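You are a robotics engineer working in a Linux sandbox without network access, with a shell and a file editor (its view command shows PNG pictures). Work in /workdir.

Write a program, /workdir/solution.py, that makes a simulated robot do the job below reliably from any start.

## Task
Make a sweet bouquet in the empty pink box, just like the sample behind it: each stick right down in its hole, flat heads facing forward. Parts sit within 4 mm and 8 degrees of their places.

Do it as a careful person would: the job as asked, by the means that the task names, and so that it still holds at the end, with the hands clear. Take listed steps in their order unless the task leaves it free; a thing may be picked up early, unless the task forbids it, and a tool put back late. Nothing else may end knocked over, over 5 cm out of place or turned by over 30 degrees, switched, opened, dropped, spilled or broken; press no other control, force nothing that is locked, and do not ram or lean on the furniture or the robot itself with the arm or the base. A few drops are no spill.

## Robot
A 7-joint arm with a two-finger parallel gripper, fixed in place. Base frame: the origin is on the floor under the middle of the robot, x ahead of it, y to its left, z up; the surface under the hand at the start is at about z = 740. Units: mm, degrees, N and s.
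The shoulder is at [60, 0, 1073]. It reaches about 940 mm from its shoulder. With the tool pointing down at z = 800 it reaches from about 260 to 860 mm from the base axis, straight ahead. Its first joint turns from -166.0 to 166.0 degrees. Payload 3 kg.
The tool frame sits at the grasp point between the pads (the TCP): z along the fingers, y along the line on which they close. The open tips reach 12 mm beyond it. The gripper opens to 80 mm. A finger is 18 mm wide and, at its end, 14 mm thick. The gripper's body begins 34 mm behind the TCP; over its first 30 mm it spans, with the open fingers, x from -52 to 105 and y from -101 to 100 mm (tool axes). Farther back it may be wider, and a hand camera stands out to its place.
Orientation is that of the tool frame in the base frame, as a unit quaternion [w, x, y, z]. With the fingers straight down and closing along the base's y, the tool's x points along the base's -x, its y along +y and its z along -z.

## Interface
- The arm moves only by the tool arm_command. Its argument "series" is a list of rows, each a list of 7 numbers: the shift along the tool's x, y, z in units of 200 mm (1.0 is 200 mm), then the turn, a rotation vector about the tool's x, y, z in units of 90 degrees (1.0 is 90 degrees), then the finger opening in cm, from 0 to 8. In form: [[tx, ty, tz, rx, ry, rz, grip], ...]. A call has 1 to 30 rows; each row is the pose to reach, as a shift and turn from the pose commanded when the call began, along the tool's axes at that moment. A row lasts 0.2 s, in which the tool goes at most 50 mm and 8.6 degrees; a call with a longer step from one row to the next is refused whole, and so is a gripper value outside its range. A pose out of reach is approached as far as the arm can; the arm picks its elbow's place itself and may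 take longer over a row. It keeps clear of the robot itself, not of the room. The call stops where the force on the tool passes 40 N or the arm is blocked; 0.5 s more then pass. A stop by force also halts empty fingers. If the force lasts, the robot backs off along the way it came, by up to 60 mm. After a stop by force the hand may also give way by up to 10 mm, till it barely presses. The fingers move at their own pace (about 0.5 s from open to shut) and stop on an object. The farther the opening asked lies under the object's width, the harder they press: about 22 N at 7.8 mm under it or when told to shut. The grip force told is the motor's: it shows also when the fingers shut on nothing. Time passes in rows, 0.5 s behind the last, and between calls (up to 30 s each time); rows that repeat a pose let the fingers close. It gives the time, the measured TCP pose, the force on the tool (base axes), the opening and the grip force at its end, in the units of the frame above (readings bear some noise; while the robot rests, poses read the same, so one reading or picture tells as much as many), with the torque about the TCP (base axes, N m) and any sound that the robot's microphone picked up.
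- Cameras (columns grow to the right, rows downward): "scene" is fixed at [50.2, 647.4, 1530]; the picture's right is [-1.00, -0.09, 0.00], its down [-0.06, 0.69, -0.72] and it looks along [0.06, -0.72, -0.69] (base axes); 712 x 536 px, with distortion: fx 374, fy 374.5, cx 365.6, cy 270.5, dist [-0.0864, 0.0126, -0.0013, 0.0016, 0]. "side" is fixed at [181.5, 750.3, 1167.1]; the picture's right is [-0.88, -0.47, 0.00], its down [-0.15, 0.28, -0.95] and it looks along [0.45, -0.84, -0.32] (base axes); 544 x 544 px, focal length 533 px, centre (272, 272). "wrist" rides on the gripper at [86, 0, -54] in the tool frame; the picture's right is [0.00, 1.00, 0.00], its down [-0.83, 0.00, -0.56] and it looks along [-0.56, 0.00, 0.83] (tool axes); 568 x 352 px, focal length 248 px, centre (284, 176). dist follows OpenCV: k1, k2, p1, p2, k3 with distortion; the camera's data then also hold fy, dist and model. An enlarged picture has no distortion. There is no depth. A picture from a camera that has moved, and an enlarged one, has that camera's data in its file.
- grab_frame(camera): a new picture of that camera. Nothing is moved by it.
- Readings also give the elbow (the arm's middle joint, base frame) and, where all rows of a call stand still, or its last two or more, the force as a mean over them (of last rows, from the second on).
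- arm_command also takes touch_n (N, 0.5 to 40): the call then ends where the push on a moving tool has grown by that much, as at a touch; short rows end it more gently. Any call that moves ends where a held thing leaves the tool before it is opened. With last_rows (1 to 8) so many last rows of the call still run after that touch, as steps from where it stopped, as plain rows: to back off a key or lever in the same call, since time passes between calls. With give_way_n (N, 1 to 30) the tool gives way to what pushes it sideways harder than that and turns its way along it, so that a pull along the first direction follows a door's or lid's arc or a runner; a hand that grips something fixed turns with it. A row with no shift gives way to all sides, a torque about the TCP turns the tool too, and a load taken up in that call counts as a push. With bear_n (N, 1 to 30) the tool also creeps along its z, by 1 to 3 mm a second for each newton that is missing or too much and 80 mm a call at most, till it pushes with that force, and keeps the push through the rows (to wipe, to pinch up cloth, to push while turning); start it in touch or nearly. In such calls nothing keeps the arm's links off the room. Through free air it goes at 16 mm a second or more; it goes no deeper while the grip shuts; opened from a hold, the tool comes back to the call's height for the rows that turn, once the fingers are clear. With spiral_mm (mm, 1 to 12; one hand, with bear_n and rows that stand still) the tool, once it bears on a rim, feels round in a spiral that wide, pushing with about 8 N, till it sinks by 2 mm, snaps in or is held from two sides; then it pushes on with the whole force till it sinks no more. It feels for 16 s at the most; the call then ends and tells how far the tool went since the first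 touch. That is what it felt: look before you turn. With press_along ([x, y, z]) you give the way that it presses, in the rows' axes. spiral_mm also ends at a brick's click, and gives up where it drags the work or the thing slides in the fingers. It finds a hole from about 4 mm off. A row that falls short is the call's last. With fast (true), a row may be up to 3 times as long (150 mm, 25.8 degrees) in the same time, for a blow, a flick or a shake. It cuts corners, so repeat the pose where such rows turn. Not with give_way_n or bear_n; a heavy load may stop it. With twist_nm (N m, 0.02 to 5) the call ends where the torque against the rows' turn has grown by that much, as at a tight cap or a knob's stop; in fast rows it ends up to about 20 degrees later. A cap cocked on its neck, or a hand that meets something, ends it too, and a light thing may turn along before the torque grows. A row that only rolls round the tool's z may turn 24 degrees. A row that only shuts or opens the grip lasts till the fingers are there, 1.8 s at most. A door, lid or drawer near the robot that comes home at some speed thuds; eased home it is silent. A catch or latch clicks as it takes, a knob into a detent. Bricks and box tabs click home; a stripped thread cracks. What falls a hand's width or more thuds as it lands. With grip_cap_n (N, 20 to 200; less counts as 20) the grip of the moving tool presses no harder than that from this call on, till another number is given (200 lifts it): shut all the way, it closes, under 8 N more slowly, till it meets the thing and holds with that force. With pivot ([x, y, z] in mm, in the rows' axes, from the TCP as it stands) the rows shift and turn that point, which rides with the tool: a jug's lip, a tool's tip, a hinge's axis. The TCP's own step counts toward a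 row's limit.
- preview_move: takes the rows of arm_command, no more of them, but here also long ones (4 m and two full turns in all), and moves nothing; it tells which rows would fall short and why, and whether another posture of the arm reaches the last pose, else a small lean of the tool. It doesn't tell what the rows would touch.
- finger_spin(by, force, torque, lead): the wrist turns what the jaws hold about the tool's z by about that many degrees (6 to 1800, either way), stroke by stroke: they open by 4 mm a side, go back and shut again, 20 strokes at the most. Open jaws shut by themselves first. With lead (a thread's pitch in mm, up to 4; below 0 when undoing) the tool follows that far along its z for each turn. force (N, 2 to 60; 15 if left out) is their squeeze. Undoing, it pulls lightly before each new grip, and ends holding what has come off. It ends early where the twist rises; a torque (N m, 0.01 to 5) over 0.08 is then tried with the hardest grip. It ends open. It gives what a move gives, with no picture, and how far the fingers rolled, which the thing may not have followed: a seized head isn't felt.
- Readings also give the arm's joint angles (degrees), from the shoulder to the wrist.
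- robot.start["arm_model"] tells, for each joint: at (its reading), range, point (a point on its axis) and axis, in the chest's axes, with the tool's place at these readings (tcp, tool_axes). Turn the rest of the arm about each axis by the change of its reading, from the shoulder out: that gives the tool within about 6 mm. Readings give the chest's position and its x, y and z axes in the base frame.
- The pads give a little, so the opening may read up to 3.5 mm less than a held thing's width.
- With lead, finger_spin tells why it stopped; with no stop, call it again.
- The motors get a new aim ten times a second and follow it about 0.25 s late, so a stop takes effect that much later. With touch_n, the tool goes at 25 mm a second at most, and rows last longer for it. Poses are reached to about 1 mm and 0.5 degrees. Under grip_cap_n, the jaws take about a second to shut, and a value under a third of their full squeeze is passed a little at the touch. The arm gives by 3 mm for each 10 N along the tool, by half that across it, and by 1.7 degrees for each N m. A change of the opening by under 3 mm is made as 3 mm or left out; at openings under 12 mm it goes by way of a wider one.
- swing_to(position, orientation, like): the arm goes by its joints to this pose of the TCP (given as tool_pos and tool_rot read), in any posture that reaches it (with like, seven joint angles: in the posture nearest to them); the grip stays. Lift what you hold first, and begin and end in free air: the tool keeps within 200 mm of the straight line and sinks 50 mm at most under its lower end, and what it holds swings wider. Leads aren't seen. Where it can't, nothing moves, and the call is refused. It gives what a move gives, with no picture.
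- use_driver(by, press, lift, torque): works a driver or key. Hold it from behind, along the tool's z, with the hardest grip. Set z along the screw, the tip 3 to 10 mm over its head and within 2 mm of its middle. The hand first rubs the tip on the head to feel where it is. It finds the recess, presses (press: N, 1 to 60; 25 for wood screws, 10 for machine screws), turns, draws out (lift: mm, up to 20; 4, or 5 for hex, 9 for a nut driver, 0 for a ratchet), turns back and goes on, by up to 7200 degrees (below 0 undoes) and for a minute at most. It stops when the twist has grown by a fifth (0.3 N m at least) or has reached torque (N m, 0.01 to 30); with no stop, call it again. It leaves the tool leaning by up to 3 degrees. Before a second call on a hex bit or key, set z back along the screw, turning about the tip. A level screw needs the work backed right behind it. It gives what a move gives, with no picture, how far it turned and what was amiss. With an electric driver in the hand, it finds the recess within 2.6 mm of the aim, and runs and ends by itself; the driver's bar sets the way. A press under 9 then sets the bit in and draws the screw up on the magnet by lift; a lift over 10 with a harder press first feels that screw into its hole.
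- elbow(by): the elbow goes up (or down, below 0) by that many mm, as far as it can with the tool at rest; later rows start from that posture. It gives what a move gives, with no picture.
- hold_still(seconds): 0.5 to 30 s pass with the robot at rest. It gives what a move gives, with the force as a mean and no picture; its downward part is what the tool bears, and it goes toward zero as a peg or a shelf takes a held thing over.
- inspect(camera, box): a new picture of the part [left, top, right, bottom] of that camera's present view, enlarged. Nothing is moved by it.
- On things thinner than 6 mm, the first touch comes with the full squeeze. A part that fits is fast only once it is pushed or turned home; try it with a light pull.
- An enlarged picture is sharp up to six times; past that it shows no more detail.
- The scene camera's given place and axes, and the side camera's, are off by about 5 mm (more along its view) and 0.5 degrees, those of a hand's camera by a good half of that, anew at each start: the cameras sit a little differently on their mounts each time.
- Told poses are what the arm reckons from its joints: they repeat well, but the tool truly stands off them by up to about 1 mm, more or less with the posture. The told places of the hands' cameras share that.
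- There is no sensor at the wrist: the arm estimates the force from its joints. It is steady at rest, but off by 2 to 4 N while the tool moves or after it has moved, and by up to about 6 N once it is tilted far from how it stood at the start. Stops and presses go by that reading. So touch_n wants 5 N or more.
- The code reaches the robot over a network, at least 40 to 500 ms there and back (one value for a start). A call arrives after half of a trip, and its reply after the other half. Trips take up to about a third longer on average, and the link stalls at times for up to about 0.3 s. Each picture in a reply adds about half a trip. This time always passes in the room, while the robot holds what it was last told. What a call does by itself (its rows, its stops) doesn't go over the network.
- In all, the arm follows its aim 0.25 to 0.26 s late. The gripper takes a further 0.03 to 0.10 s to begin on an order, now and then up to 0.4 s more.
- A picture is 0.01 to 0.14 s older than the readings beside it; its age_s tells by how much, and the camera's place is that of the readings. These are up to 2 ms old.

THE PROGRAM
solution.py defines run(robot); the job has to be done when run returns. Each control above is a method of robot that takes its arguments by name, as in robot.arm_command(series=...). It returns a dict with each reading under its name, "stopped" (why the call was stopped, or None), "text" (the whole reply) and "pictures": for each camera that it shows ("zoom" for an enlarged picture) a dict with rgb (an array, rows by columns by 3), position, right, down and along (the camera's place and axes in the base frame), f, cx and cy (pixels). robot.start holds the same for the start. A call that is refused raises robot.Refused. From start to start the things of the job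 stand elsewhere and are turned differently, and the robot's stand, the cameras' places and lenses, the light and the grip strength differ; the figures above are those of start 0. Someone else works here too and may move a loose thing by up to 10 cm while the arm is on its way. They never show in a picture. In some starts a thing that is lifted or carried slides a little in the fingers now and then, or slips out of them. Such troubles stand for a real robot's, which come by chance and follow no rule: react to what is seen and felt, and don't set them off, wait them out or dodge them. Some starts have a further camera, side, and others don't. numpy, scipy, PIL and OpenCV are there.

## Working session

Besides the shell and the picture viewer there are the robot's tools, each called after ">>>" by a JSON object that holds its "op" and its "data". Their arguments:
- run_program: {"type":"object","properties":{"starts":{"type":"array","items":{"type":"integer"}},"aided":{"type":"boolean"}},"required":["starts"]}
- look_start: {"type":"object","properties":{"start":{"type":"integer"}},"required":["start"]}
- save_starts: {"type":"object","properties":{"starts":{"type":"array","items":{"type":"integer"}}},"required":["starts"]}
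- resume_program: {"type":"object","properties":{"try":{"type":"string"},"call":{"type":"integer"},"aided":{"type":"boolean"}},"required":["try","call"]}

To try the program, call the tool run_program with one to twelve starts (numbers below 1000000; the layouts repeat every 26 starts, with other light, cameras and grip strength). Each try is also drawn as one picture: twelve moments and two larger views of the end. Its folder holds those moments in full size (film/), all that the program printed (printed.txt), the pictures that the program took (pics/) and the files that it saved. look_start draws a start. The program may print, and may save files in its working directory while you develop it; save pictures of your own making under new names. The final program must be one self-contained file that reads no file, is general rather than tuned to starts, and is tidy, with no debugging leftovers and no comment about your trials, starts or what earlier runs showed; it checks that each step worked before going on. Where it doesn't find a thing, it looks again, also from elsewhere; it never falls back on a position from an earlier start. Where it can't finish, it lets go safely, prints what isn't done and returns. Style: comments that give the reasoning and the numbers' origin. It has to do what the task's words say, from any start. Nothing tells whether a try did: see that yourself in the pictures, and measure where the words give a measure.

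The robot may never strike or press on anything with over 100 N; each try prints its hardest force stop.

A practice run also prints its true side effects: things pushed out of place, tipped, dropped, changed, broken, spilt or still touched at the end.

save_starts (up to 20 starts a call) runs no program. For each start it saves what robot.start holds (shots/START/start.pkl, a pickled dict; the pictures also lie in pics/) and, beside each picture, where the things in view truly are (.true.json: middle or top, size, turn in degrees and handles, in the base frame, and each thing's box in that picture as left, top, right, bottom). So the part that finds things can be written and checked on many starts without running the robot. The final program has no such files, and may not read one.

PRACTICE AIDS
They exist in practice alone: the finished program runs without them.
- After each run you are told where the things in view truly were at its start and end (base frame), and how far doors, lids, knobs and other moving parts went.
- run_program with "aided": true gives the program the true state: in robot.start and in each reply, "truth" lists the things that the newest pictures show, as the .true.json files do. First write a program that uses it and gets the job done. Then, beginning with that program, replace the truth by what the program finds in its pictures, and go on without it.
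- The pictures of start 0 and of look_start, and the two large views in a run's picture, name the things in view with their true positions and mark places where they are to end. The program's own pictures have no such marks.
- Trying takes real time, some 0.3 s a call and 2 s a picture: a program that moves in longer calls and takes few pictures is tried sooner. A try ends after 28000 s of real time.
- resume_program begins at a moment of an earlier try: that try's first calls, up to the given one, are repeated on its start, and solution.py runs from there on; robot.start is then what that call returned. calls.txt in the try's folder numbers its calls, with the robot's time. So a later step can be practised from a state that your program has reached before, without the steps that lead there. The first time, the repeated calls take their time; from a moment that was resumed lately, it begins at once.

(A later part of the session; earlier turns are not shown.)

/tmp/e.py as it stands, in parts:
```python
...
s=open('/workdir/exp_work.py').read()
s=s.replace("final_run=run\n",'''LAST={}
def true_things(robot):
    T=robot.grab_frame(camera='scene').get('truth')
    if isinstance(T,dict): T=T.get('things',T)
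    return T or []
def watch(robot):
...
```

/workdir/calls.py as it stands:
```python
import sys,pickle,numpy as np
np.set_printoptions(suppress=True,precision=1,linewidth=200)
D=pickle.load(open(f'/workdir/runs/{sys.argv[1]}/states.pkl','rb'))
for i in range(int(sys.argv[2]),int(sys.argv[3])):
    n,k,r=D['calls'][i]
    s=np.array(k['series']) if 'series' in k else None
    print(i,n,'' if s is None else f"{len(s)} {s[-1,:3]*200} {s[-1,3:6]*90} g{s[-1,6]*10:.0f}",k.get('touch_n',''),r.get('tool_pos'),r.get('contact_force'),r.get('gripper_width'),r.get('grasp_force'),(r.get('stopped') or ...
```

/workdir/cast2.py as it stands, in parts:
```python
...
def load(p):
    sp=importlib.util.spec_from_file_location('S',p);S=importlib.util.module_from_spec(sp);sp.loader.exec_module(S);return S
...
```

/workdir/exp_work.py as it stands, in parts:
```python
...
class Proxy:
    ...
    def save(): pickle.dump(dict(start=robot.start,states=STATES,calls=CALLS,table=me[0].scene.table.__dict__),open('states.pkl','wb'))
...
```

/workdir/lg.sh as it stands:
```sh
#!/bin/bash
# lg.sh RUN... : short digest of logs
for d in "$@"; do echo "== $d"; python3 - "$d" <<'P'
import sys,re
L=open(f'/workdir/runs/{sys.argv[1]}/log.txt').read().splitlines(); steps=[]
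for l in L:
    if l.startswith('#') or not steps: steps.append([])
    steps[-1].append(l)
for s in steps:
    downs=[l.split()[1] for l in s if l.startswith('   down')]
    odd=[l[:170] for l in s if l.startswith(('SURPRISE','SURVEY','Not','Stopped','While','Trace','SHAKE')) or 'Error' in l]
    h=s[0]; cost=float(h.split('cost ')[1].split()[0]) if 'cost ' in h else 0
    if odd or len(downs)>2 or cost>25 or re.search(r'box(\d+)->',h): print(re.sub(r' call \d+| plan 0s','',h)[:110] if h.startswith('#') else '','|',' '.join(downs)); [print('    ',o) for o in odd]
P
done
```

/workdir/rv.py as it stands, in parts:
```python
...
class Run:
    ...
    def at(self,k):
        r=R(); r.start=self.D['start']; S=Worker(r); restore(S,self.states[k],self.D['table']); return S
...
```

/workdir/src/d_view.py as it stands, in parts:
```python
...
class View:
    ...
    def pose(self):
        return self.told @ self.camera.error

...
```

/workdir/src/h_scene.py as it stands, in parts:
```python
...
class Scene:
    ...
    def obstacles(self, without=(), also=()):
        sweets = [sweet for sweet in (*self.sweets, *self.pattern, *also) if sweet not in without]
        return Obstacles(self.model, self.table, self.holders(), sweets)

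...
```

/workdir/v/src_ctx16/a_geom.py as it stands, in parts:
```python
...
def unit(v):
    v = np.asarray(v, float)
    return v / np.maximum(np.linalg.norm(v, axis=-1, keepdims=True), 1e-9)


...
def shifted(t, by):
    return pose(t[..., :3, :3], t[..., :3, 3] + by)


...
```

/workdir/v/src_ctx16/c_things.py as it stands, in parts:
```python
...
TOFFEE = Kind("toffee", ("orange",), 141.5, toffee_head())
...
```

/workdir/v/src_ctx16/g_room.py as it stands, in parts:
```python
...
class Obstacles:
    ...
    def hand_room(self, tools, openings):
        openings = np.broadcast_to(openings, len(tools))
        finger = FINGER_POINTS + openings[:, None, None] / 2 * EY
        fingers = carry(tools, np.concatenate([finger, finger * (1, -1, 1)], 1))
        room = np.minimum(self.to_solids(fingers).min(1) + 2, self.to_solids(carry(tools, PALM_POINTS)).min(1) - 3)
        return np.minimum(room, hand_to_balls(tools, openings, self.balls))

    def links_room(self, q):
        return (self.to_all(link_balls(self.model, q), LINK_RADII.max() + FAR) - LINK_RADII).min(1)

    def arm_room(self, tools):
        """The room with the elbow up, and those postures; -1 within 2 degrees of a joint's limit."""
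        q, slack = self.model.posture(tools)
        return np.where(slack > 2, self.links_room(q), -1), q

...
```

>>> {"op": "run_program", "data": {"starts": [225,5008,5138,5067,5116,5089], "aided": true}}

```text
start 225: the program ran to its end; ended at 1031 s after 494 calls; force stops 0; side effects: none; picture: runs/078_start225/film.png
truly, at the start (base frame, mm): bouquet box middle [538.0, 408.0, 762.0], turned 58.0 degrees; ball lollipop middle [259.0, 644.0, 785.0], turned -46.0 degrees; ball lollipop middle [363.0, 539.0, 785.0], turned -46.0 degrees; swirl lollipop middle [304.0, 686.0, 806.0], turned -46.0 degrees; bow pick middle [356.0, 635.0, 774.0], turned -46.0 degrees; swirl lollipop middle [499.0, 621.0, 746.0], turned 46.0 degrees; toffee pick middle [349.0, 729.0, 831.0], turned -46.0 degrees; star pick middle [400.0, 676.0, 828.0], turned -46.0 degrees; toffee pick middle [450.0, 623.0, 831.0], turned -46.0 degrees; ball lollipop middle [637.0, 272.0, 785.0], turned -45.0 degrees; ball lollipop middle [689.0, 219.0, 785.0], turned -45.0 degrees; ball lollipop middle [760.0, 82.0, 753.0], turned 174.0 degrees; swirl lollipop middle [682.0, 317.0, 806.0], turned -45.0 degrees; swirl lollipop middle [786.0, 212.0, 806.0], turned -45.0 degrees; star pick middle [725.0, 358.0, 828.0], turned -45.0 degrees; toffee pick middle [828.0, 254.0, 831.0], turned -45.0 degrees
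truly, at the end (base frame, mm): bouquet box middle [538.0, 408.0, 762.0], turned 58.0 degrees; ball lollipop middle [572.0, 434.0, 793.0], turned -151.0 degrees; ball lollipop middle [509.0, 333.0, 792.0], turned -128.0 degrees; swirl lollipop middle [511.0, 397.0, 815.0], turned -122.0 degrees; bow pick middle [578.0, 384.0, 783.0], turned -122.0 degrees; swirl lollipop middle [487.0, 360.0, 813.0], turned 58.0 degrees; toffee pick middle [500.0, 436.0, 840.0], turned -122.0 degrees; star pick middle [448.0, 356.0, 833.0], turned -122.0 degrees; toffee pick middle [472.0, 392.0, 839.0], turned -122.0 degrees; ball lollipop middle [552.0, 401.0, 794.0], turned -96.0 degrees; ball lollipop middle [594.0, 466.0, 792.0], turned -129.0 degrees; ball lollipop middle [530.0, 366.0, 793.0], turned 41.0 degrees; swirl lollipop middle [561.0, 474.0, 813.0], turned 58.0 degrees; swirl lollipop middle [537.0, 437.0, 815.0], turned -122.0 degrees; star pick middle [547.0, 512.0, 833.0], turned -123.0 degrees; toffee pick middle [525.0, 474.0, 839.0], turned 58.0 degrees
t 1217 MB 459 pics 123 steps 24 surprises 1 unfilled [] TRUE worst [3.3 4.  1. ] [] The bouquet is made: 15 sweets stand as in the sample.

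start 5008: the program ran to its end; ended at 1105 s after 522 calls; force stops 0; side effects: none; picture: runs/078_start5008/film.png
truly, at the start (base frame, mm): bouquet box middle [554.0, -103.0, 762.0], turned 149.0 degrees; ball lollipop middle [531.0, 266.0, 785.0], turned -88.0 degrees; ball lollipop middle [535.0, 118.0, 785.0], turned -88.0 degrees; swirl lollipop middle [613.0, 405.0, 746.0], turned 138.0 degrees; bow pick middle [594.0, 194.0, 774.0], turned -88.0 degrees; swirl lollipop middle [597.0, 120.0, 806.0], turned -88.0 degrees; toffee pick middle [652.0, 269.0, 831.0], turned -88.0 degrees; star pick middle [655.0, 195.0, 828.0], turned -88.0 degrees; toffee pick middle [656.0, 122.0, 831.0], turned -88.0 degrees; ball lollipop middle [543.0, -253.0, 785.0], turned -91.0 degrees; ball lollipop middle [542.0, -327.0, 785.0], turned -91.0 degrees; ball lollipop middle [403.0, -387.0, 753.0], turned 128.0 degrees; swirl lollipop middle [606.0, -254.0, 806.0], turned -91.0 degrees; swirl lollipop middle [576.0, -503.0, 746.0], turned 150.0 degrees; star pick middle [666.0, -256.0, 828.0], turned -91.0 degrees; toffee pick middle [664.0, -403.0, 831.0], turned -91.0 degrees
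truly, at the end (base frame, mm): bouquet box middle [554.0, -103.0, 762.0], turned 149.0 degrees; ball lollipop middle [597.0, -109.0, 793.0], turned 140.0 degrees; ball lollipop middle [495.0, -48.0, 792.0], turned -22.0 degrees; swirl lollipop middle [567.0, -128.0, 815.0], turned -32.0 degrees; bow pick middle [578.0, -61.0, 783.0], turned -31.0 degrees; swirl lollipop middle [604.0, -152.0, 813.0], turned 148.0 degrees; toffee pick middle [488.0, -117.0, 839.0], turned 149.0 degrees; star pick middle [450.0, -95.0, 833.0], turned -31.0 degrees; toffee pick middle [527.0, -141.0, 840.0], turned 149.0 degrees; ball lollipop middle [562.0, -87.0, 794.0], turned 176.0 degrees; ball lollipop middle [630.0, -130.0, 792.0], turned -122.0 degrees; ball lollipop middle [528.0, -68.0, 793.0], turned 163.0 degrees; swirl lollipop middle [488.0, -81.0, 813.0], turned -31.0 degrees; swirl lollipop middle [525.0, -104.0, 815.0], turned 149.0 degrees; star pick middle [609.0, -191.0, 833.0], turned 148.0 degrees; toffee pick middle [571.0, -168.0, 839.0], turned 149.0 degrees
t 1264 MB 485 pics 131 steps 24 surprises 1 unfilled [] TRUE worst [3.3 3.  1. ] [] The bouquet is made: 15 sweets stand as in the sample.

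start 5138: the program ran to its end; ended at 1023 s after 472 calls; force stops 0; side effects: none; picture: runs/078_start5138/film.png
truly, at the start (base frame, mm): bouquet box middle [554.0, -103.0, 762.0], turned 149.0 degrees; ball lollipop middle [531.0, 266.0, 785.0], turned -88.0 degrees; ball lollipop middle [535.0, 118.0, 785.0], turned -88.0 degrees; swirl lollipop middle [613.0, 405.0, 746.0], turned 138.0 degrees; bow pick middle [594.0, 194.0, 774.0], turned -88.0 degrees; swirl lollipop middle [597.0, 120.0, 806.0], turned -88.0 degrees; toffee pick middle [652.0, 269.0, 831.0], turned -88.0 degrees; star pick middle [655.0, 195.0, 828.0], turned -88.0 degrees; toffee pick middle [656.0, 122.0, 831.0], turned -88.0 degrees; ball lollipop middle [543.0, -253.0, 785.0], turned -91.0 degrees; ball lollipop middle [542.0, -327.0, 785.0], turned -91.0 degrees; ball lollipop middle [403.0, -387.0, 753.0], turned 128.0 degrees; swirl lollipop middle [606.0, -254.0, 806.0], turned -91.0 degrees; swirl lollipop middle [576.0, -503.0, 746.0], turned 150.0 degrees; star pick middle [666.0, -256.0, 828.0], turned -91.0 degrees; toffee pick middle [664.0, -403.0, 831.0], turned -91.0 degrees
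truly, at the end (base frame, mm): bouquet box middle [554.0, -103.0, 762.0], turned 149.0 degrees; ball lollipop middle [597.0, -109.0, 793.0], turned -27.0 degrees; ball lollipop middle [495.0, -48.0, 792.0], turned 6.0 degrees; swirl lollipop middle [567.0, -128.0, 815.0], turned 149.0 degrees; bow pick middle [579.0, -61.0, 783.0], turned -32.0 degrees; swirl lollipop middle [604.0, -151.0, 813.0], turned -31.0 degrees; toffee pick middle [488.0, -117.0, 839.0], turned -31.0 degrees; star pick middle [450.0, -95.0, 833.0], turned -31.0 degrees; toffee pick middle [528.0, -142.0, 840.0], turned -31.0 degrees; ball lollipop middle [561.0, -88.0, 794.0], turned -32.0 degrees; ball lollipop middle [630.0, -130.0, 792.0], turned 70.0 degrees; ball lollipop middle [528.0, -67.0, 793.0], turned 167.0 degrees; swirl lollipop middle [488.0, -80.0, 813.0], turned -31.0 degrees; swirl lollipop middle [525.0, -104.0, 815.0], turned 149.0 degrees; star pick middle [609.0, -191.0, 833.0], turned -31.0 degrees; toffee pick middle [571.0, -168.0, 839.0], turned -31.0 degrees
t 1107 MB 482 pics 116 steps 22 surprises 0 unfilled [] TRUE worst [3. 3. 1.] [] The bouquet is made: 15 sweets stand as in the sample.

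start 5067: the program ran to its end; ended at 1429 s after 593 calls; force stops 0; side effects: none; picture: runs/078_start5067/film.png
truly, at the start (base frame, mm): bouquet box middle [529.0, 431.0, 762.0], turned -36.0 degrees; ball lollipop middle [275.0, 639.0, 785.0], turned -44.0 degrees; ball lollipop middle [381.0, 536.0, 785.0], turned -44.0 degrees; swirl lollipop middle [317.0, 682.0, 806.0], turned -44.0 degrees; bow pick middle [371.0, 631.0, 774.0], turned -44.0 degrees; swirl lollipop middle [424.0, 581.0, 806.0], turned -44.0 degrees; toffee pick middle [360.0, 725.0, 831.0], turned -44.0 degrees; star pick middle [414.0, 674.0, 828.0], turned -44.0 degrees; toffee pick middle [465.0, 623.0, 831.0], turned -44.0 degrees; ball lollipop middle [629.0, 267.0, 785.0], turned -43.0 degrees; ball lollipop middle [683.0, 216.0, 785.0], turned -43.0 degrees; ball lollipop middle [750.0, 91.0, 753.0], turned 85.0 degrees; swirl lollipop middle [628.0, 361.0, 746.0], turned -45.0 degrees; swirl lollipop middle [806.0, 206.0, 800.0], turned -51.0 degrees; star pick middle [714.0, 356.0, 828.0], turned -43.0 degrees; toffee pick middle [789.0, 434.0, 747.0], turned -109.0 degrees
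truly, at the end (base frame, mm): bouquet box middle [529.0, 431.0, 762.0], turned -36.0 degrees; ball lollipop middle [487.0, 442.0, 793.0], turned 54.0 degrees; ball lollipop middle [584.0, 372.0, 792.0], turned -41.0 degrees; swirl lollipop middle [559.0, 430.0, 815.0], turned 144.0 degrees; bow pick middle [502.0, 392.0, 783.0], turned 144.0 degrees; swirl lollipop middle [484.0, 484.0, 813.0], turned -35.0 degrees; toffee pick middle [517.0, 498.0, 839.0], turned -36.0 degrees; star pick middle [632.0, 415.0, 833.0], turned 144.0 degrees; toffee pick middle [559.0, 467.0, 840.0], turned -36.0 degrees; ball lollipop middle [521.0, 418.0, 794.0], turned -34.0 degrees; ball lollipop middle [456.0, 464.0, 792.0], turned -34.0 degrees; ball lollipop middle [552.0, 394.0, 793.0], turned -23.0 degrees; swirl lollipop middle [594.0, 404.0, 813.0], turned 144.0 degrees; swirl lollipop middle [519.0, 458.0, 815.0], turned -36.0 degrees; star pick middle [481.0, 523.0, 833.0], turned 145.0 degrees; toffee pick middle [596.0, 441.0, 839.0], turned -36.0 degrees
t 1486 MB 490 pics 143 steps 29 surprises 0 unfilled [] TRUE worst [3.4 3.  1. ] [] The bouquet is made: 15 sweets stand as in the sample.

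start 5116: the program ran to its end; ended at 1337 s after 656 calls; force stops 1, the hardest at 40 N; side effects: none; picture: runs/078_start5116/film.png
truly, at the start (base frame, mm): bouquet box middle [500.0, 413.0, 762.0], turned 119.0 degrees; ball lollipop middle [253.0, 640.0, 785.0], turned -38.0 degrees; ball lollipop middle [370.0, 549.0, 785.0], turned -38.0 degrees; swirl lollipop middle [292.0, 688.0, 806.0], turned -38.0 degrees; bow pick middle [350.0, 643.0, 774.0], turned -38.0 degrees; swirl lollipop middle [409.0, 598.0, 806.0], turned -38.0 degrees; toffee pick middle [330.0, 736.0, 831.0], turned -38.0 degrees; star pick middle [389.0, 690.0, 828.0], turned -38.0 degrees; toffee pick middle [506.0, 698.0, 747.0], turned 63.0 degrees; ball lollipop middle [635.0, 278.0, 785.0], turned -47.0 degrees; ball lollipop middle [795.0, 91.0, 753.0], turned -120.0 degrees; ball lollipop middle [736.0, 170.0, 785.0], turned -47.0 degrees; swirl lollipop middle [681.0, 321.0, 806.0], turned -47.0 degrees; swirl lollipop middle [782.0, 214.0, 806.0], turned -47.0 degrees; star pick middle [725.0, 361.0, 828.0], turned -47.0 degrees; toffee pick middle [825.0, 254.0, 831.0], turned -47.0 degrees
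truly, at the end (base frame, mm): bouquet box middle [500.0, 414.0, 762.0], turned 119.0 degrees; ball lollipop middle [494.0, 456.0, 793.0], turned 118.0 degrees; ball lollipop middle [552.0, 352.0, 792.0], turned 135.0 degrees; swirl lollipop middle [500.0, 386.0, 815.0], turned 119.0 degrees; bow pick middle [541.0, 437.0, 783.0], turned -60.0 degrees; swirl lollipop middle [520.0, 347.0, 813.0], turned 119.0 degrees; toffee pick middle [483.0, 348.0, 839.0], turned 119.0 degrees; star pick middle [414.0, 471.0, 833.0], turned 119.0 degrees; toffee pick middle [457.0, 393.0, 840.0], turned -61.0 degrees; ball lollipop middle [514.0, 423.0, 794.0], turned 88.0 degrees; ball lollipop middle [476.0, 490.0, 792.0], turned -107.0 degrees; ball lollipop middle [534.0, 387.0, 793.0], turned 93.0 degrees; swirl lollipop middle [453.0, 465.0, 813.0], turned -60.0 degrees; swirl lollipop middle [474.0, 427.0, 815.0], turned -61.0 degrees; star pick middle [505.0, 310.0, 833.0], turned -61.0 degrees; toffee pick middle [435.0, 433.0, 839.0], turned 120.0 degrees
t 1426 MB 479 pics 165 steps 31 surprises 3 unfilled [] TRUE worst [3.2 3.  1. ] [] The bouquet is made: 15 sweets stand as in the sample.

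start 5089: the program ran to its end; ended at 1513 s after 674 calls; force stops 1, the hardest at 40 N; side effects: none; picture: runs/078_start5089/film.png
truly, at the start (base frame, mm): bouquet box middle [650.0, -74.0, 762.0], turned 86.0 degrees; ball lollipop middle [538.0, 289.0, 785.0], turned -87.0 degrees; ball lollipop middle [546.0, 140.0, 785.0], turned -87.0 degrees; swirl lollipop middle [600.0, 290.0, 806.0], turned -87.0 degrees; bow pick middle [604.0, 217.0, 774.0], turned -87.0 degrees; swirl lollipop middle [657.0, 111.0, 782.0], turned 155.0 degrees; toffee pick middle [661.0, 293.0, 831.0], turned -87.0 degrees; star pick middle [664.0, 218.0, 828.0], turned -87.0 degrees; toffee pick middle [727.0, 162.0, 747.0], turned -3.0 degrees; ball lollipop middle [542.0, -258.0, 785.0], turned -90.0 degrees; ball lollipop middle [488.0, -308.0, 753.0], turned 148.0 degrees; ball lollipop middle [431.0, -406.0, 753.0], turned -121.0 degrees; swirl lollipop middle [604.0, -258.0, 806.0], turned -90.0 degrees; swirl lollipop middle [763.0, -334.0, 746.0], turned -22.0 degrees; star pick middle [665.0, -259.0, 828.0], turned -90.0 degrees; toffee pick middle [711.0, -440.0, 747.0], turned 129.0 degrees
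truly, at the end (base frame, mm): bouquet box middle [650.0, -74.0, 762.0], turned 86.0 degrees; ball lollipop middle [663.0, -115.0, 793.0], turned -71.0 degrees; ball lollipop middle [672.0, 4.0, 792.0], turned -100.0 degrees; swirl lollipop middle [632.0, -97.0, 815.0], turned -94.0 degrees; bow pick middle [697.0, -77.0, 783.0], turned -94.0 degrees; swirl lollipop middle [639.0, -5.0, 813.0], turned 86.0 degrees; toffee pick middle [600.0, -119.0, 839.0], turned -95.0 degrees; star pick middle [610.0, 22.0, 833.0], turned -94.0 degrees; toffee pick middle [604.0, -67.0, 840.0], turned -94.0 degrees; ball lollipop middle [667.0, -74.0, 794.0], turned -97.0 degrees; ball lollipop middle [661.0, -154.0, 792.0], turned 42.0 degrees; ball lollipop middle [669.0, -35.0, 793.0], turned -179.0 degrees; swirl lollipop middle [629.0, -140.0, 813.0], turned -95.0 degrees; swirl lollipop middle [637.0, -48.0, 815.0], turned -94.0 degrees; star pick middle [597.0, -162.0, 833.0], turned -94.0 degrees; toffee pick middle [607.0, -21.0, 839.0], turned 86.0 degrees
t 1665 MB 541 pics 161 steps 33 surprises 0 unfilled [] TRUE worst [3.6 3.  1. ] [] The bouquet is made: 15 sweets stand as in the sample.
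```

```bash
cd /workdir; cat stops.py | head -20; for s in 5116 5089; do echo == $s; python3 stops.py 078_start$s 2>&1 | tail -5 | cut -c1-400; ./lg.sh 078_start$s | cut -c1-200; done
```

```text
import sys,pickle,numpy as np
for d in sys.argv[1:]:
    D=pickle.load(open(f'/workdir/runs/{d}/states.pkl','rb')); marks=[s['calls'] for s in D['states']]
    for i,(n,k,r) in enumerate(D['calls']):
        st=r.get('stopped')
        if st and not k.get('touch_n') or st and '40' in st: print(d,'call',i,'step',sum(m<=i for m in marks)-1,st[:110],r['tool_pos'],r['contact_force'],k.get('touch_n'))
== 5116
078_start5116 call 151 step 4 stopped in row 5: the held thing left the tool; the commanded pose is now the measured one [526.7, 155.8, 915.5] [0.5, -0.6, -0.3] None
078_start5116 call 518 step 22 stopped in row 7: the held thing left the tool; the commanded pose is now the measured one [459.7, 316.4, 955.3] [-0.1, -0.7, -1.4] None
078_start5116 call 568 step 24 stopped in row 5: the force on the tool passed its limit at 40 N (the readings are from after the stop); the c [369.1, 554.4, 927.9] [0.5, -0.7, 7.0] None
== 078_start5116
 | 
     SURVEY None pics 0 29 234 s lacking [] ['red ball [773. 104. 754.] q0.75', 'orange toffee [456. 724. 747.] q0.59']
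#4 pic 45 plan 3s red ball loose->table None ball tilt 90 lean 4,0 cost 19.0 | 
     SURPRISE the arm was stopped on its way (stopped in row 5: the held thing left the tool; the commanded pose is now the measured one)
     SURVEY [526.7 155.8 915.5] pics 46 51 14 s lacking [] ['orange toffee [456. 724. 747.] q0.59', 'red ball [564. 205. 754.] q0.77']
#9 pic 70 plan 4s orange toffee DRAG [ 69. -58.] lean 20 cost 66.4 | 
#10 pic 73 plan 3s orange toffee loose->stand 6 long tilt 90 lean 20,90 cost 25.2 | -1.7 -1.7
#12 pic 81 blue swirl box9->box 9 face tilt 0 lean 13,12 cost 0.0 | -0.1 -0.2
#22 pic 129 plan 1s orange toffee stand6->box 12 face tilt 0 lean 1,2 cost 0.0 | 
     SURPRISE the arm was stopped on its way (stopped in row 7: the held thing left the tool; the commanded pose is now the measured one)
     SURVEY [459.7 316.4 955.3] pics 130 135 22 s lacking [] ['orange toffee [394. 357. 747.] q0.57']
#23 pic 138 plan 20s orange toffee loose->stand 0 long tilt 90 lean 40,90 cost 27.7 | -1.8 -1.7
#24 pic 142 plan 1s orange toffee stand2->box 12 face tilt 0 lean 2,2 cost 0.0 | 
     SURPRISE a orange toffee did not come up (stopped in row 5: the force on the tool passed its limit at 40 N (the readings are from after the stop); the commanded pose is n
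     SURVEY [368.7 552.2 887.8] pics 143 146 9 s lacking [] []
#25 pic 149 orange toffee box11->box 11 face tilt 0 lean 10,9 cost 0.0 | -1.4 -1.4
#28 pic 161 orange toffee box11->box 11 face tilt 0 lean 10,9 cost 0.0 | 0.3 0.2
== 5089
078_start5089 call 310 step 11 stopped in row 8: the force on the tool passed its limit at 40 N (the readings are from after the stop); the c [733.7, 166.2, 766.4] [0.2, -1.0, 1.8] 18.0
== 078_start5089
 | 
     SURVEY None pics 0 36 315 s lacking [] ['blue swirl [674. 148. 781.] q0.90', 'pink swirl [ 778. -298.  745.] q0.79', 'yellow ball [ 409. -392.  753.] q0.71', 'red ball [ 
#11 pic 82 plan 10s orange toffee DRAG [  21. -118.] lean 0 cost 109.9 | 
#12 pic 85 plan 11s orange toffee DRAG [ -3. -20.] lean 0 cost 63.0 | 
#14 pic 91 plan 10s orange toffee loose->stand 8 long tilt 90 lean 0,90 cost 29.0 | -0.5
#16 pic 99 blue swirl box6->box 6 face tilt 0 lean 14,12 cost 0.0 | -0.2
#18 pic 104 pink swirl box7->box 7 face tilt 0 lean 6,4 cost 0.0 | 0.2 0.2
#20 pic 109 plan 6s pink swirl loose->table None edge tilt 90 lean 0,0 cost 28.7 | 7.1
#24 pic 127 plan 1s pink bow stand4->box 0 edge tilt 15 lean 15,15 cost 3.5 | 25.4 27.6 0.7 0.7
#28 pic 146 plan 4s orange toffee loose->stand 8 stick tilt 90 lean 0,90 cost 27.8 | 0.0
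#30 pic 157 orange toffee box13->box 13 face tilt 0 lean 10,9 cost 0.0 | 0.1
```

```bash
cd /workdir && awk '/^#23 /,/^#26 /' runs/078_start5116/log.txt | cut -c1-220; python3 calls.py 078_start5116 560 575 | cut -c1-220; echo; awk '/^#11 /,/^#13 /' runs/078_start5089/log.txt | cut -c1-220;  python3 calls.py 078_start5089 307 312 | cut -c1-220
```

```text
#23 call 539 pic 138 plan 20s orange toffee loose->stand 0 long tilt 90 lean 40,90 cost 27.7
      settle 40.5 40.6
   sight 85.0 [ 0.3 -0.2 -0. ] [-0.1  0.2  0. ]
   shut True 58.9 57.0 [-1.1 -1.2  1.2] [ 0.2  0.  -0.6]
      settle 47.1 40.7
   load True turn [ 0.2 -0.  -0.1] tip [ 0.3 -0.1  0.6] w 58.9 at [-40.   0.   0.]
      settle 39.9 23.5
   holder True [-0.  -0.6] 0.1
   down -1.8 False [-1.  -2.7  2.3]
   down -1.7 True [-0.4 -2.4  2.3]
   sight 54.1 [ 3.1 -1.3 -0.8] [ 0.4 -1.4  0.2]
      TRUE moved toffee pick [253.0, 637.0, 831.0] yaw -38.0 tilt 2 144
#24 call 560 pic 142 plan 1s orange toffee stand2->box 12 face tilt 0 lean 2,2 cost 0.0
   holder True [0.6 1.1] 0.0
   sight 65.0 [-0.3  0.7 -0.1] [-0.3 -0.2 -0.2]
   shut True 14.1 14.0 [ 0.3 -0.7  0.6] [-0.6 -0.3  0.2]
SURPRISE a orange toffee did not come up (stopped in row 5: the force on the tool passed its limit at 40 N (the readings are from after the stop); the commanded pose is now the measured one)
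SURVEY [368.7 552.2 887.8] pics 143 146 9 s lacking [] []
   check 1 100.0 [-2.8  0.8 -1.7] 0
   check 4 99.2 [2.4 0.6 0. ] 0
   check 3 100.0 [ 1.5 -0.3  0.3] 0
   check 2 99.2 [-2.5 -0.5 -0.3] 0
   check 5 99.1 [ 2.4 -0.3 -1.3] 0
   check 6 53.0 [-4.4 -1.3 -0.9] 0.9
   check 9 63.3 [ 4.5 -0.3 -0.5] -0.6
   check 7 68.3 [-4.6 -3.6  0.2] 1.4
   check 8 68.3 [4.1 0.  0.1] 0.9
   check 11 51.1 [-4.6 -0.1 -0.6] -6.6
   check 0 56.9 [0.1 0.9 0.2] 1.2
   check 10 None [-3.8  0.4 -0.1] 3.6
   check 14 83.9 [ 3.3  0.  -0.7] 1.9
#25 call 583 pic 149 plan 0s orange toffee box11->box 11 face tilt 0 lean 10,9 cost 0.0
   holder True [ 0.1 -0. ] 0.0
   sight 61.8 [0.5 0.5 0. ] [0.3 0.1 0.6]
   shut True 14.1 14.0 [ 0.7 -1.7  1.1] [ 0.3 -0.4  0.1]
   down -1.4 False [ 0.7 -2.7  3.7]
   down -1.4 True [ 0.8 -1.6  1.1]
#26 call 595 pic 150 plan 1s orange toffee stand0->box 12 face tilt 0 lean 2,2 cost 0.0
560 arm_command 1 [0. 0. 0.] [0. 0. 0.] g22  [176.0, 628.4, 885.8] [-1.5, -0.9, 2.0] 22.0 0.2  []
561 arm_command 4 [ -0.  -44.   -0.2] [ 0.  0. -0.] g22  [176.0, 627.7, 929.8] [-1.6, -1.1, 1.5] 22.0 0.1  []
562 arm_command 30 [110.2 -27.3 171.6] [-57.1  82.9  82.5] g22  [365.9, 554.8, 956.8] [-0.5, 0.2, 0.3] 22.0 0.0  []
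563 arm_command 1 [-2.5 -0.4 -0.1] [0.5 0.9 1.2] g22  [368.4, 554.0, 956.5] [-0.4, -0.1, 0.1] 22.0 0.2  []
564 grab_frame   None None None None  []
565 arm_command 3 [ 0.   2.3 -0.1] [ 0.5 -0.1  0.2] g22  [369.1, 556.1, 956.8] [-0.4, -0.4, 0.6] 22.0 0.0  []
566 arm_command 23 [ 0.2  0.1 60. ] [ 0.   0.1 -0. ] g22 8.0 [368.5, 554.0, 896.7] [0.7, -0.2, 0.3] 22.0 0.0  []
567 arm_command 1 [0. 0. 0.] [0. 0. 0.] g0  [368.4, 554.0, 896.9] [0.3, -0.7, 0.6] 14.1 26.4  []
568 arm_command 6 [ -0.5  -1.8 -52. ] [-0.  0. -0.] g0  [369.1, 554.4, 927.9] [0.5, -0.7, 7.0] 0.0 21.0 stopped in row 5: the force on the tool  []
569 arm_command 4 [ -0.9  -2.2 -72.1] [-0.  0. -0.] g0  [368.2, 553.5, 994.6] [-0.2, -0.4, -1.6] 0.0 20.2  []
570 arm_command 10 [ 22.9  50.6 -84.6] [-1.3 12.9 41.6] g0  [353.2, 610.8, 1077.0] [1.3, -1.2, -1.0] 0.0 20.8  []
571 grab_frame   None None None None  []
572 arm_command 11 [-123.1  -92.5   -8.7] [ -7.2  13.4 -47.5] g0  [359.6, 456.5, 1070.8] [1.7, -0.2, 0.8] 0.0 20.5  []
573 grab_frame   None None None None  []
574 arm_command 17 [-112.    47.   -17.3] [-9.   9.3 86.2] g0  [475.9, 494.5, 1062.2] [1.2, -1.8, 1.4] 0.0 20.6  []

#11 call 303 pic 82 plan 10s orange toffee DRAG [  21. -118.] lean 0 cost 109.9
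   sight 97.5 [ 0.6 -0.6 -0. ] [-0.  0. -0.]
      stop 5.5 [ 0.  -0.5  0.8]
   press [0.3 0.1 1.6]
   dragged [  4.9 -27.    1.5] stopped in row 8: the force on the tool passed its limit at 40 N (the readings are from after the stop); the commanded pose is now the measured one [ 0.2 -1.   1.8]
   lies [0.9 0.3 0.3] 7.5 77.5
      TRUE moved toffee pick [734.0, 134.0, 747.0] yaw -2.0 tilt 90 29
#12 call 317 pic 85 plan 11s orange toffee DRAG [ -3. -20.] lean 0 cost 63.0
   sight 95.0 [ 0.5 -1.3  0.1] [-0.5 -0.9 -0.2]
      stop 4.9 [ 0.6 -1.3  2.2]
   press [ 0.5 -0.3  0.8]
   dragged [ -2.1 -19.1   0.8] None [1.2 1.7 4.2]
   lies [-1.   0.2 -0.4] 7.6 82.5
      TRUE moved toffee pick [731.0, 115.0, 747.0] yaw -2.0 tilt 90 19
#13 call 329 pic 88 plan 20s blue swirl loose->stand 6 edge tilt 60 lean 30,60 cost 13.9
307 arm_command 3 [-0.3 -0.6 -0. ] [0.1 0.1 0.1] g0  [729.0, 193.1, 825.4] [-0.6, -0.1, 1.5] 0.0 20.4  []
308 arm_command 24 [ 0.   0.1 64.2] [-0.1 -0.   0.1] g0 6.0 [729.7, 193.6, 766.4] [0.0, -0.5, 0.8] 0.0 20.8 stopped in row 24: the force on the tool []
309 arm_command 4 [0.  0.  5.5] [0. 0. 0.] g0 6.0 [729.1, 193.3, 766.5] [-0.1, -0.8, 1.0] 0.0 20.2 stopped in row 4: the force on the tool  []
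310 arm_command 22 [  20.8 -118.2    0. ] [ 0.  0. -0.] g0 18.0 [733.7, 166.2, 766.4] [0.2, -1.0, 1.8] 0.1 0.6 stopped in row 8: the force on the tool  []
311 arm_command 6 [ -0.    0.1 -60. ] [-0. -0.  0.] g0  [733.6, 165.8, 826.3] [-0.2, -0.9, -1.0] 0.0 0.0  []
```

```bash
cd /workdir && cat rv.py | head -30; ls runs/078_start5089/pics | grep png | sed -n 84,92p
```

```text
from dev import *
import lib
exec(open('/workdir/exp_work.py').read().split('class Proxy')[0])
class R: pass
class Run:
    def __init__(self,d,pics=True):
        self.D=pickle.load(open(f'/workdir/runs/{d}/states.pkl','rb')); self.states=self.D['states']
        self.P=pickle.load(open(f'/workdir/runs/{d}/pics.pkl','rb')) if pics else None
    def at(self,k):
        r=R(); r.start=self.D['start']; S=Worker(r); restore(S,self.states[k],self.D['table']); return S
    def view(self,i,S):
        p,o,l=self.P[i]; L=None
        if l: L=Load(Sweet({k.name:k for k in KINDS}[l[0]],l[1],None),l[2],l[4]); L.taken=l[3]
        v=View(p,S.camera,o,L); v.load=L; return v
def dots(im,v,pts,k,col=(0,255,0),r=1):
    for p in v.project(pts): cv2.circle(im,tuple(int(c) for c in np.clip((p+.5)*k-.5,-9999,9999).round()),r,col,-1)
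def overlay(v,S,k=2,sweets=True):
    im=draw(v,S.scene.sweets if sweets else [],k)
    for h in S.scene.holders():
        if h.name!='plinth':
            dots(im,v,carry(h.pose,h.outline()[0]),k)
            dots(im,v,carry(h.pose,(h.holes[:,None,:3,3]+MOUTH_RADIUS*ring(1,1,12)[:,[0,2,1]]).reshape(-1,3)),k)
    return im
297_wrist.png
302_wrist.png
303_scene.png
305_wrist.png
311_wrist.png
313_wrist.png
320_wrist.png
321_scene.png
324_wrist.png
```

```bash
cd /workdir && python3 - <<'P'
import pickle,numpy as np
from PIL import Image
P=pickle.load(open('runs/078_start5089/pics.pkl','rb'))
ims=[P[i][0]['rgb'] for i in (82,83,84,86)]
Image.fromarray(np.vstack([np.hstack(ims[:2]),np.hstack(ims[2:])])).save('v/m5089.png')
P
```

```text
(no output)
```

View /workdir/v/m5089.png

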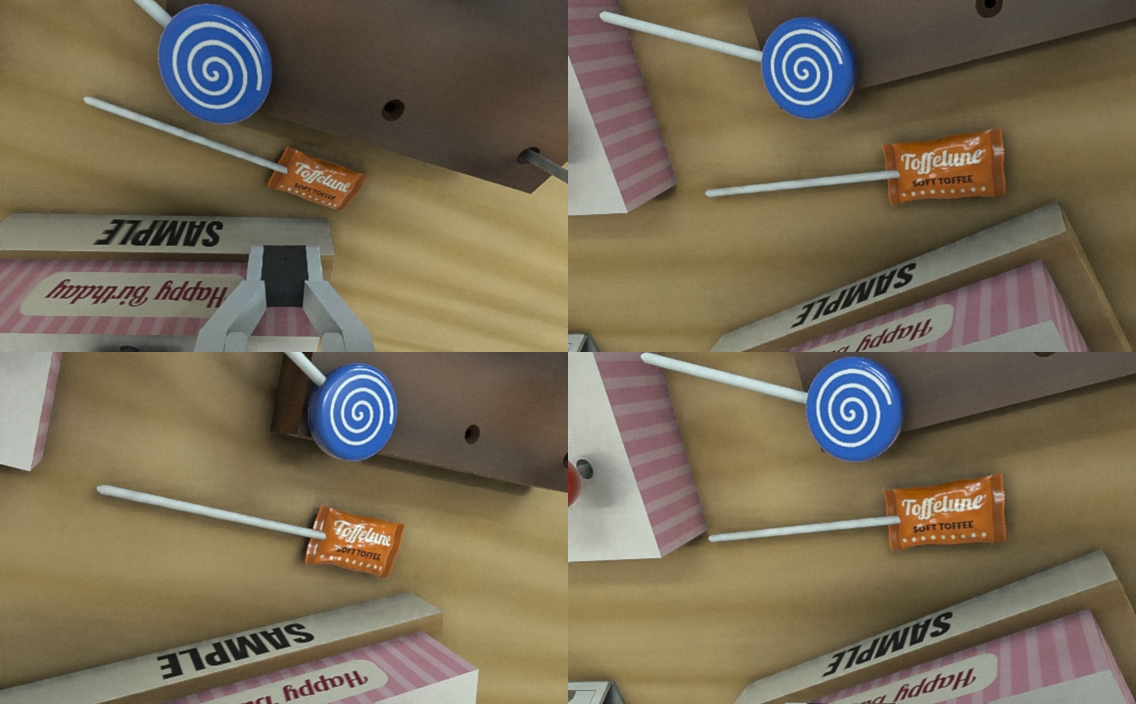

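```bash
cd /workdir && sed -n 1,125p src/g_room.py; grep -n "class Drag" -A12 src/i_plan.py; grep -n "def drags\|def dragging\|def drag" src/i_plan.py
```

```text
# ---------------------------------------------------------------- keeping clear

FAR = 25.0          # more room than this counts for nothing
NEED = 2.0          # room at the work: about 1 mm each for the arm and for what it has seen
FINGER_POINTS, PALM_POINTS = box_points(FINGER, 99), box_points(PALM, 45)
LINK_RADII = np.repeat([56, 80], [4, 6])


def link_balls(model, q):
    """The middles of the balls that stand for the last link, the wrist and the forearm."""
    tools, points, axes = model.forward(q)
    elbow, wrist = points[:, 3], points[:, 5]
    return np.stack([backed(tools, by)[:, :3, 3] for by in (140, 175, 210, 245)]
                    + [wrist + side * 45 * axes[:, 5] for side in (-1, 1)]
                    + [wrist + share * (elbow - wrist) for share in (0.25, 0.5, 0.75, 1)], 1)


class Obstacles:
    """What the arm has to keep clear of. Rooms are in mm, for stacks of poses. Fingertips
    may come 2 mm nearer to a level top than to anything else, since its height is known
    best; the rest of the hand stays 3 mm farther off, the arm's links by their thickness."""

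    def __init__(self, model, table, holders, sweets):
        self.model, self.table, self.holders = model, table, holders
        rims = [carry(holder.pose, holder.outline(4)[0]) for holder in holders]
        self.balls = np.vstack([[0, 0, 0, 0]] + [sweet.body() for sweet in sweets]
                               + [np.c_[rim, np.zeros(len(rim))] for rim in rims])
        self.tree = cKDTree(self.balls[:, :3])

    def to_solids(self, points):
        """Distance from the table, the walls, the pillars and the blocks."""
        room = np.minimum(points[..., 2] - self.table.z, self.table.distance(points))
        for holder in self.holders:
            near = np.abs(points - holder.pose[:3, 3]).max(-1) < 240
            near &= points[..., 2] < holder.pose[2, 3] + 4 * FAR
            room[near] = np.minimum(room[near], holder.distance(points[near]))
        return room

    def to_balls(self, points, limit=FAR):
        distance, index = self.tree.query(points, distance_upper_bound=limit + STICK_RADIUS)
        return np.minimum(distance - self.balls[index % len(self.balls), 3], limit)

    def to_all(self, points, limit=FAR):
        return np.minimum(self.to_solids(points), self.to_balls(points, limit))

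    def hand_room(self, tools, openings):
        openings = np.broadcast_to(openings, len(tools))
        finger = FINGER_POINTS + openings[:, None, None] / 2 * EY
        fingers = carry(tools, np.concatenate([finger, finger * (1, -1, 1)], 1))
        room = np.minimum(self.to_solids(fingers).min(1) + 2, self.to_solids(carry(tools, PALM_POINTS)).min(1) - 3)
        return np.minimum(room, hand_to_balls(tools, openings, self.balls))

    def links_room(self, q):
        return (self.to_all(link_balls(self.model, q), LINK_RADII.max() + FAR) - LINK_RADII).min(1)

    def arm_room(self, tools):
        """The room with the elbow up, and those postures; -1 within 2 degrees of a joint's limit."""
        q, slack = self.model.posture(tools)
        return np.where(slack > 2, self.links_room(q), -1), q

    def sweet_room(self, kind, places):
        return (self.to_all(carry(places, kind.body[:, :3])) - kind.body[:, 3]).min(1)

    def brink(self, tools):
        """By how much a held sweet is too near the table's edge: if it slips out, it may bounce
        and roll about as far as it falls."""
        return np.maximum(tools[..., 2, 3] - self.table.z - self.table.inside(tools[..., :3, 3]), 0)

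    def in_the_open(self, points):
        """Whether nothing stands higher than a lying sweet within 120 mm of these points."""
        around = lattice(span(-120, 120, 30), span(-120, 120, 30), [self.table.z + 50])
        return self.to_all((points * (1, 1, 0))[..., None, :] + around, 40).min(-1) > 25

    def in_sight(self, target, eyes):
        """Whether the lines from a target to the eyes are free, but for the first 35 mm."""
        lines = target + unit(eyes - target)[:, None] * np.arange(35, 260, 8)[:, None]
        return self.to_all(lines).min(1) > 6


def hand_to_balls(tools, openings, balls):
    """The room between the hand and small balls. All its boxes lie within x = 27 +- 79, y = +-105 and z = -145 to 12."""
    if len(tools) > 64:         # in small batches, which take little memory and few of the balls
        return np.concatenate([hand_to_balls(tools[i:i + 64], openings[i:i + 64], balls) for i in range(0, len(tools), 64)])
    room = np.full(len(tools), FAR)
    low, high = tools[:, :3, 3].min(0) - 200, tools[:, :3, 3].max(0) + 200
    balls = balls[((balls[:, :3] > low) & (balls[:, :3] < high)).all(1)]
    local = carry(inverse(tools), balls[:, :3])
    x, y, z = np.moveaxis(local, -1, 0)
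    which, ball = np.nonzero((np.abs(x - 27) < 79 + FAR) & (np.abs(y) < 105 + FAR) & (z > -145 - FAR) & (z < 12 + FAR))
    local = local[which, ball]
    from_pad = np.c_[local[:, 0], np.abs(local[:, 1]) - openings[which] / 2, local[:, 2]]
    distances = [box_distance(np.abs(points - box.mean(0)) - (box[1] - box[0]) / 2) - margin
                 for points, boxes, margin in ((from_pad, FINGER, 0), (local, PALM, 3)) for box in boxes]
    np.minimum.at(room, which, functools.reduce(np.minimum, distances) - balls[ball, 3])
    return room


class Load:
    """A sweet in the hand: its pose in the tool frame, now and as it was taken."""

    def __init__(self, sweet, grip, width):
        self.sweet, self.grip, self.taken, self.width = sweet, grip, grip, width
        self.unsure = False     # it has not gone into a hole, so it may not lie as it seems to


def stations_above(tool, load=None):
    """A pose and poses higher up, also nearer to the base and more upright, as reach and
    walls may ask for. A leaning stick may have to go along its own line, past its neighbours."""
    inward = -unit(tool[:3, 3] * (1, 1, 0))
    lean, _ = lean_and_yaw(tool[:3, :3])
    found = [tool]
    for height, (way, share) in itertools.product((930, 1000, 1080, 1150), ((0, 0), (70, 0.3), (180, 0.7))):
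        if height > tool[2, 3] - way / 3:
            place = (*(tool[:3, 3] + way * inward)[:2], max(height, tool[2, 3]))
            found.append(pose(turn(-share * lean) @ tool[:3, :3], place))
    line = (tool @ load.grip)[:3, 2] if load else -tool[:3, 2]
    if 4 < angle_between(line, EZ) < 50:
        found += [shifted(tool, by * line) for by in (90, 140)]
    return np.array(found)


def find_way(arm, obstacles, start, goal, opening, load=None, wary=True):
    """The shortest clear way from pose to pose, over a station above each end. Gives the
281:class Drag:
282-    """A lying sweet that no grip can reach is pressed by the shut fingertips and drawn along."""
283-
284-    def __init__(self, sweet, tool, place, cost):
285-        self.sweet, self.tool, self.place, self.cost = sweet, tool, place, cost
286-        self.by = (place - sweet.pose)[:3, 3]
287-
288-    def lane(self, model):
289-        shifts = span(0, 1, 0.1)[:, None] * self.by
290-        tools = [shifted(self.tool, shift + height * EZ) for shift in shifts for height in (0, HOVER)]
291-        return Lane(model, self.sweet, tools, 0, np.r_[shifts, 8 * EZ[None]] + 3 * EZ)
292-
293-
526:    def drags(self, sweet, obstacles):
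541:    def drag(self, sweets):
```

```bash
cd /workdir && sed -n 526,575p src/i_plan.py; python3 - <<'P'
from rv import *
r=Run('078_start5089',False); S=r.at(11); C=r.D['calls']
print(C[310][2]['stopped']); print({k:v for k,v in C[310][1].items() if k!='series'})
sw=[s for s in S.scene.sweets if not s.holder and s.kind is TOFFEE and s.pose[1,3]>0]
ob=S.scene.obstacles(sw)
for i in (309,310):
    x=C[i][2]; w,a,b,c=x['tool_rot']; T=pose(Rotation.from_quat([a,b,c,w]).as_matrix(),x['tool_pos']); q=np.array(x['joint angles'])
    print(i,x['time'],T[:3,:3].round(2).tolist(),q,ob.hand_room(T[None],0),ob.links_room(q[None]))
for d in range(0,100,10):
    t=shifted(T,d*unit([21,-118,0])); print(d,ob.hand_room(t[None],0).round(1),ob.arm_room(t[None])[0].round(1))
P
```

```text
    def drags(self, sweet, obstacles):
        """Drags after which a sweet is much easier to take, the best first."""
        if sweet.holder or sweet.kind is BALL or self.spent(sweet) > 8:
            return []
        now = self.picks(sweet, obstacles)[0].costs.min(initial=np.inf)
        drags = straight_drags(sweet, obstacles) if now > 2 * DETOUR else []
        grips = grips_of(sweet.kind)
        grips = grips[np.isfinite(leaning(sweet.pose @ grips.holds)) & (np.abs((sweet.pose @ grips.holds)[:, 2, 1]) < 0.3)]
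        outs = [way_out(Sweet(sweet.kind, sweet.colour, drag.place), obstacles) for drag in drags]
        ends = costs_at([Spot(drag.place, out=out) for drag, out in zip(drags, outs)], grips, obstacles)
        ends[[out is None for out in outs]] = np.inf
        for drag, end in zip(drags, ends):
            drag.cost += DETOUR + 2 * end + np.sum(self.shunned(drag.tool[None]))
        return sorted((drag for drag, end in zip(drags, ends) if end < now - DETOUR), key=lambda drag: drag.cost)

    def drag(self, sweets):
        drags = [drag for sweet in sweets for drag in self.drags(sweet, self.scene.obstacles([sweet]))[:3]]
        return next((drag for drag in sorted(drags, key=lambda drag: drag.cost) if find_way(
            self.arm, self.scene.obstacles(), self.arm.aim, shifted(drag.tool, HOVER * EZ), 0)), None)

    def lanes(self, sweet, holes, movable):
        """The picks, drags and ways into the box that would be much easier without the movable
        sweets, each with its cost."""
        model, bare, full = self.arm.model, self.scene.obstacles([sweet, *movable]), self.scene.obstacles([sweet])
        if self.scene.placed(sweet):
            yield from grip_lanes(model, sweet, self.pinches(sweet, bare)[1], 2 * EZ)
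            return
        (picks, out), taking = self.picks(sweet, bare), self.picks(sweet, full)[0].costs.min(initial=np.inf)
        yield from grip_lanes(model, sweet, picks[picks.costs < taking - DETOUR][:20], out)
        yield from ((drag.cost, drag.lane(model)) for drag in self.drags(sweet, bare)[:8])
        grips = usual_grips(sweet.kind, 150)
        now = costs_at(self.goals(sweet, holes, full), grips, full).min(initial=np.inf)
        for goal in self.goals(sweet, holes, bare)[:4] if now > 2 * DETOUR and np.isfinite(taking) else ():
            puts = grips.best(rate_grips(bare, grips, goal.pose, goal.out), 6)
            yield from grip_lanes(model, Sweet(sweet.kind, sweet.colour, goal.pose), puts[puts.costs < now - DETOUR], goal.out)

    def unblock(self, sweets, holes, aside=False, patience=8):
        """A move that takes another sweet out of the lane that the fewest block. One that is
        in its place in the box counts double, as it has to go back, and makes way twice at most."""
        scene, options = self.scene, []
        for sweet in sweets:
            movable = [other for other in scene.sweets if other is not sweet and self.spent(other) <= patience
                       and (other in scene.kit() or scene.placed(other) and self.emptied[other.hole] < 2)]
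            for cost, lane in self.lanes(sweet, [] if aside else holes, movable):
                blockers = [other for other in movable if lane.blocked_by(other.kind, other.pose)]
                options.append((cost + DETOUR * sum(1 + scene.placed(other) for other in blockers), sweet, lane, blockers))
        for _, sweet, lane, blockers in sorted((option for option in options if option[3]), key=lambda option: option[0])[:5]:
            move = self.route(blockers, holes, lane, aside=True) or self.drag(blockers)
            if move:
                self.cleared.append((sweet.pose, lane))
stopped in row 8: the force on the tool passed its limit at 40 N (the readings are from after the stop); the commanded pose is now the measured one
{'bear_n': 6.0, 'press_along': [0.0, 0.0, 0.9999999999999999], 'touch_n': 18.0}
309 772.9 [[-0.94, -0.34, 0.0], [-0.34, 0.94, -0.0], [0.0, -0.0, -1.0]] [ 9.8 50.7  7.4 88.8 -9.  41.1  1.1] [0.8] [17.2]
310 775.1 [[-0.94, -0.35, -0.0], [-0.35, 0.94, 0.0], [-0.0, 0.0, -1.0]] [ 7.4 50.3  7.4 89.7 -8.6 40.6 -1.4] [5.2] [25.]
0 [5.2] [25.]
10 [6.7] [25.]
20 [8.2] [25.]
30 [9.7] [25.]
40 [11.2] [25.]
50 [12.8] [25.]
60 [14.3] [25.]
70 [14.3] [25.]
80 [13.3] [25.]
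90 [4.5] [25.]
```

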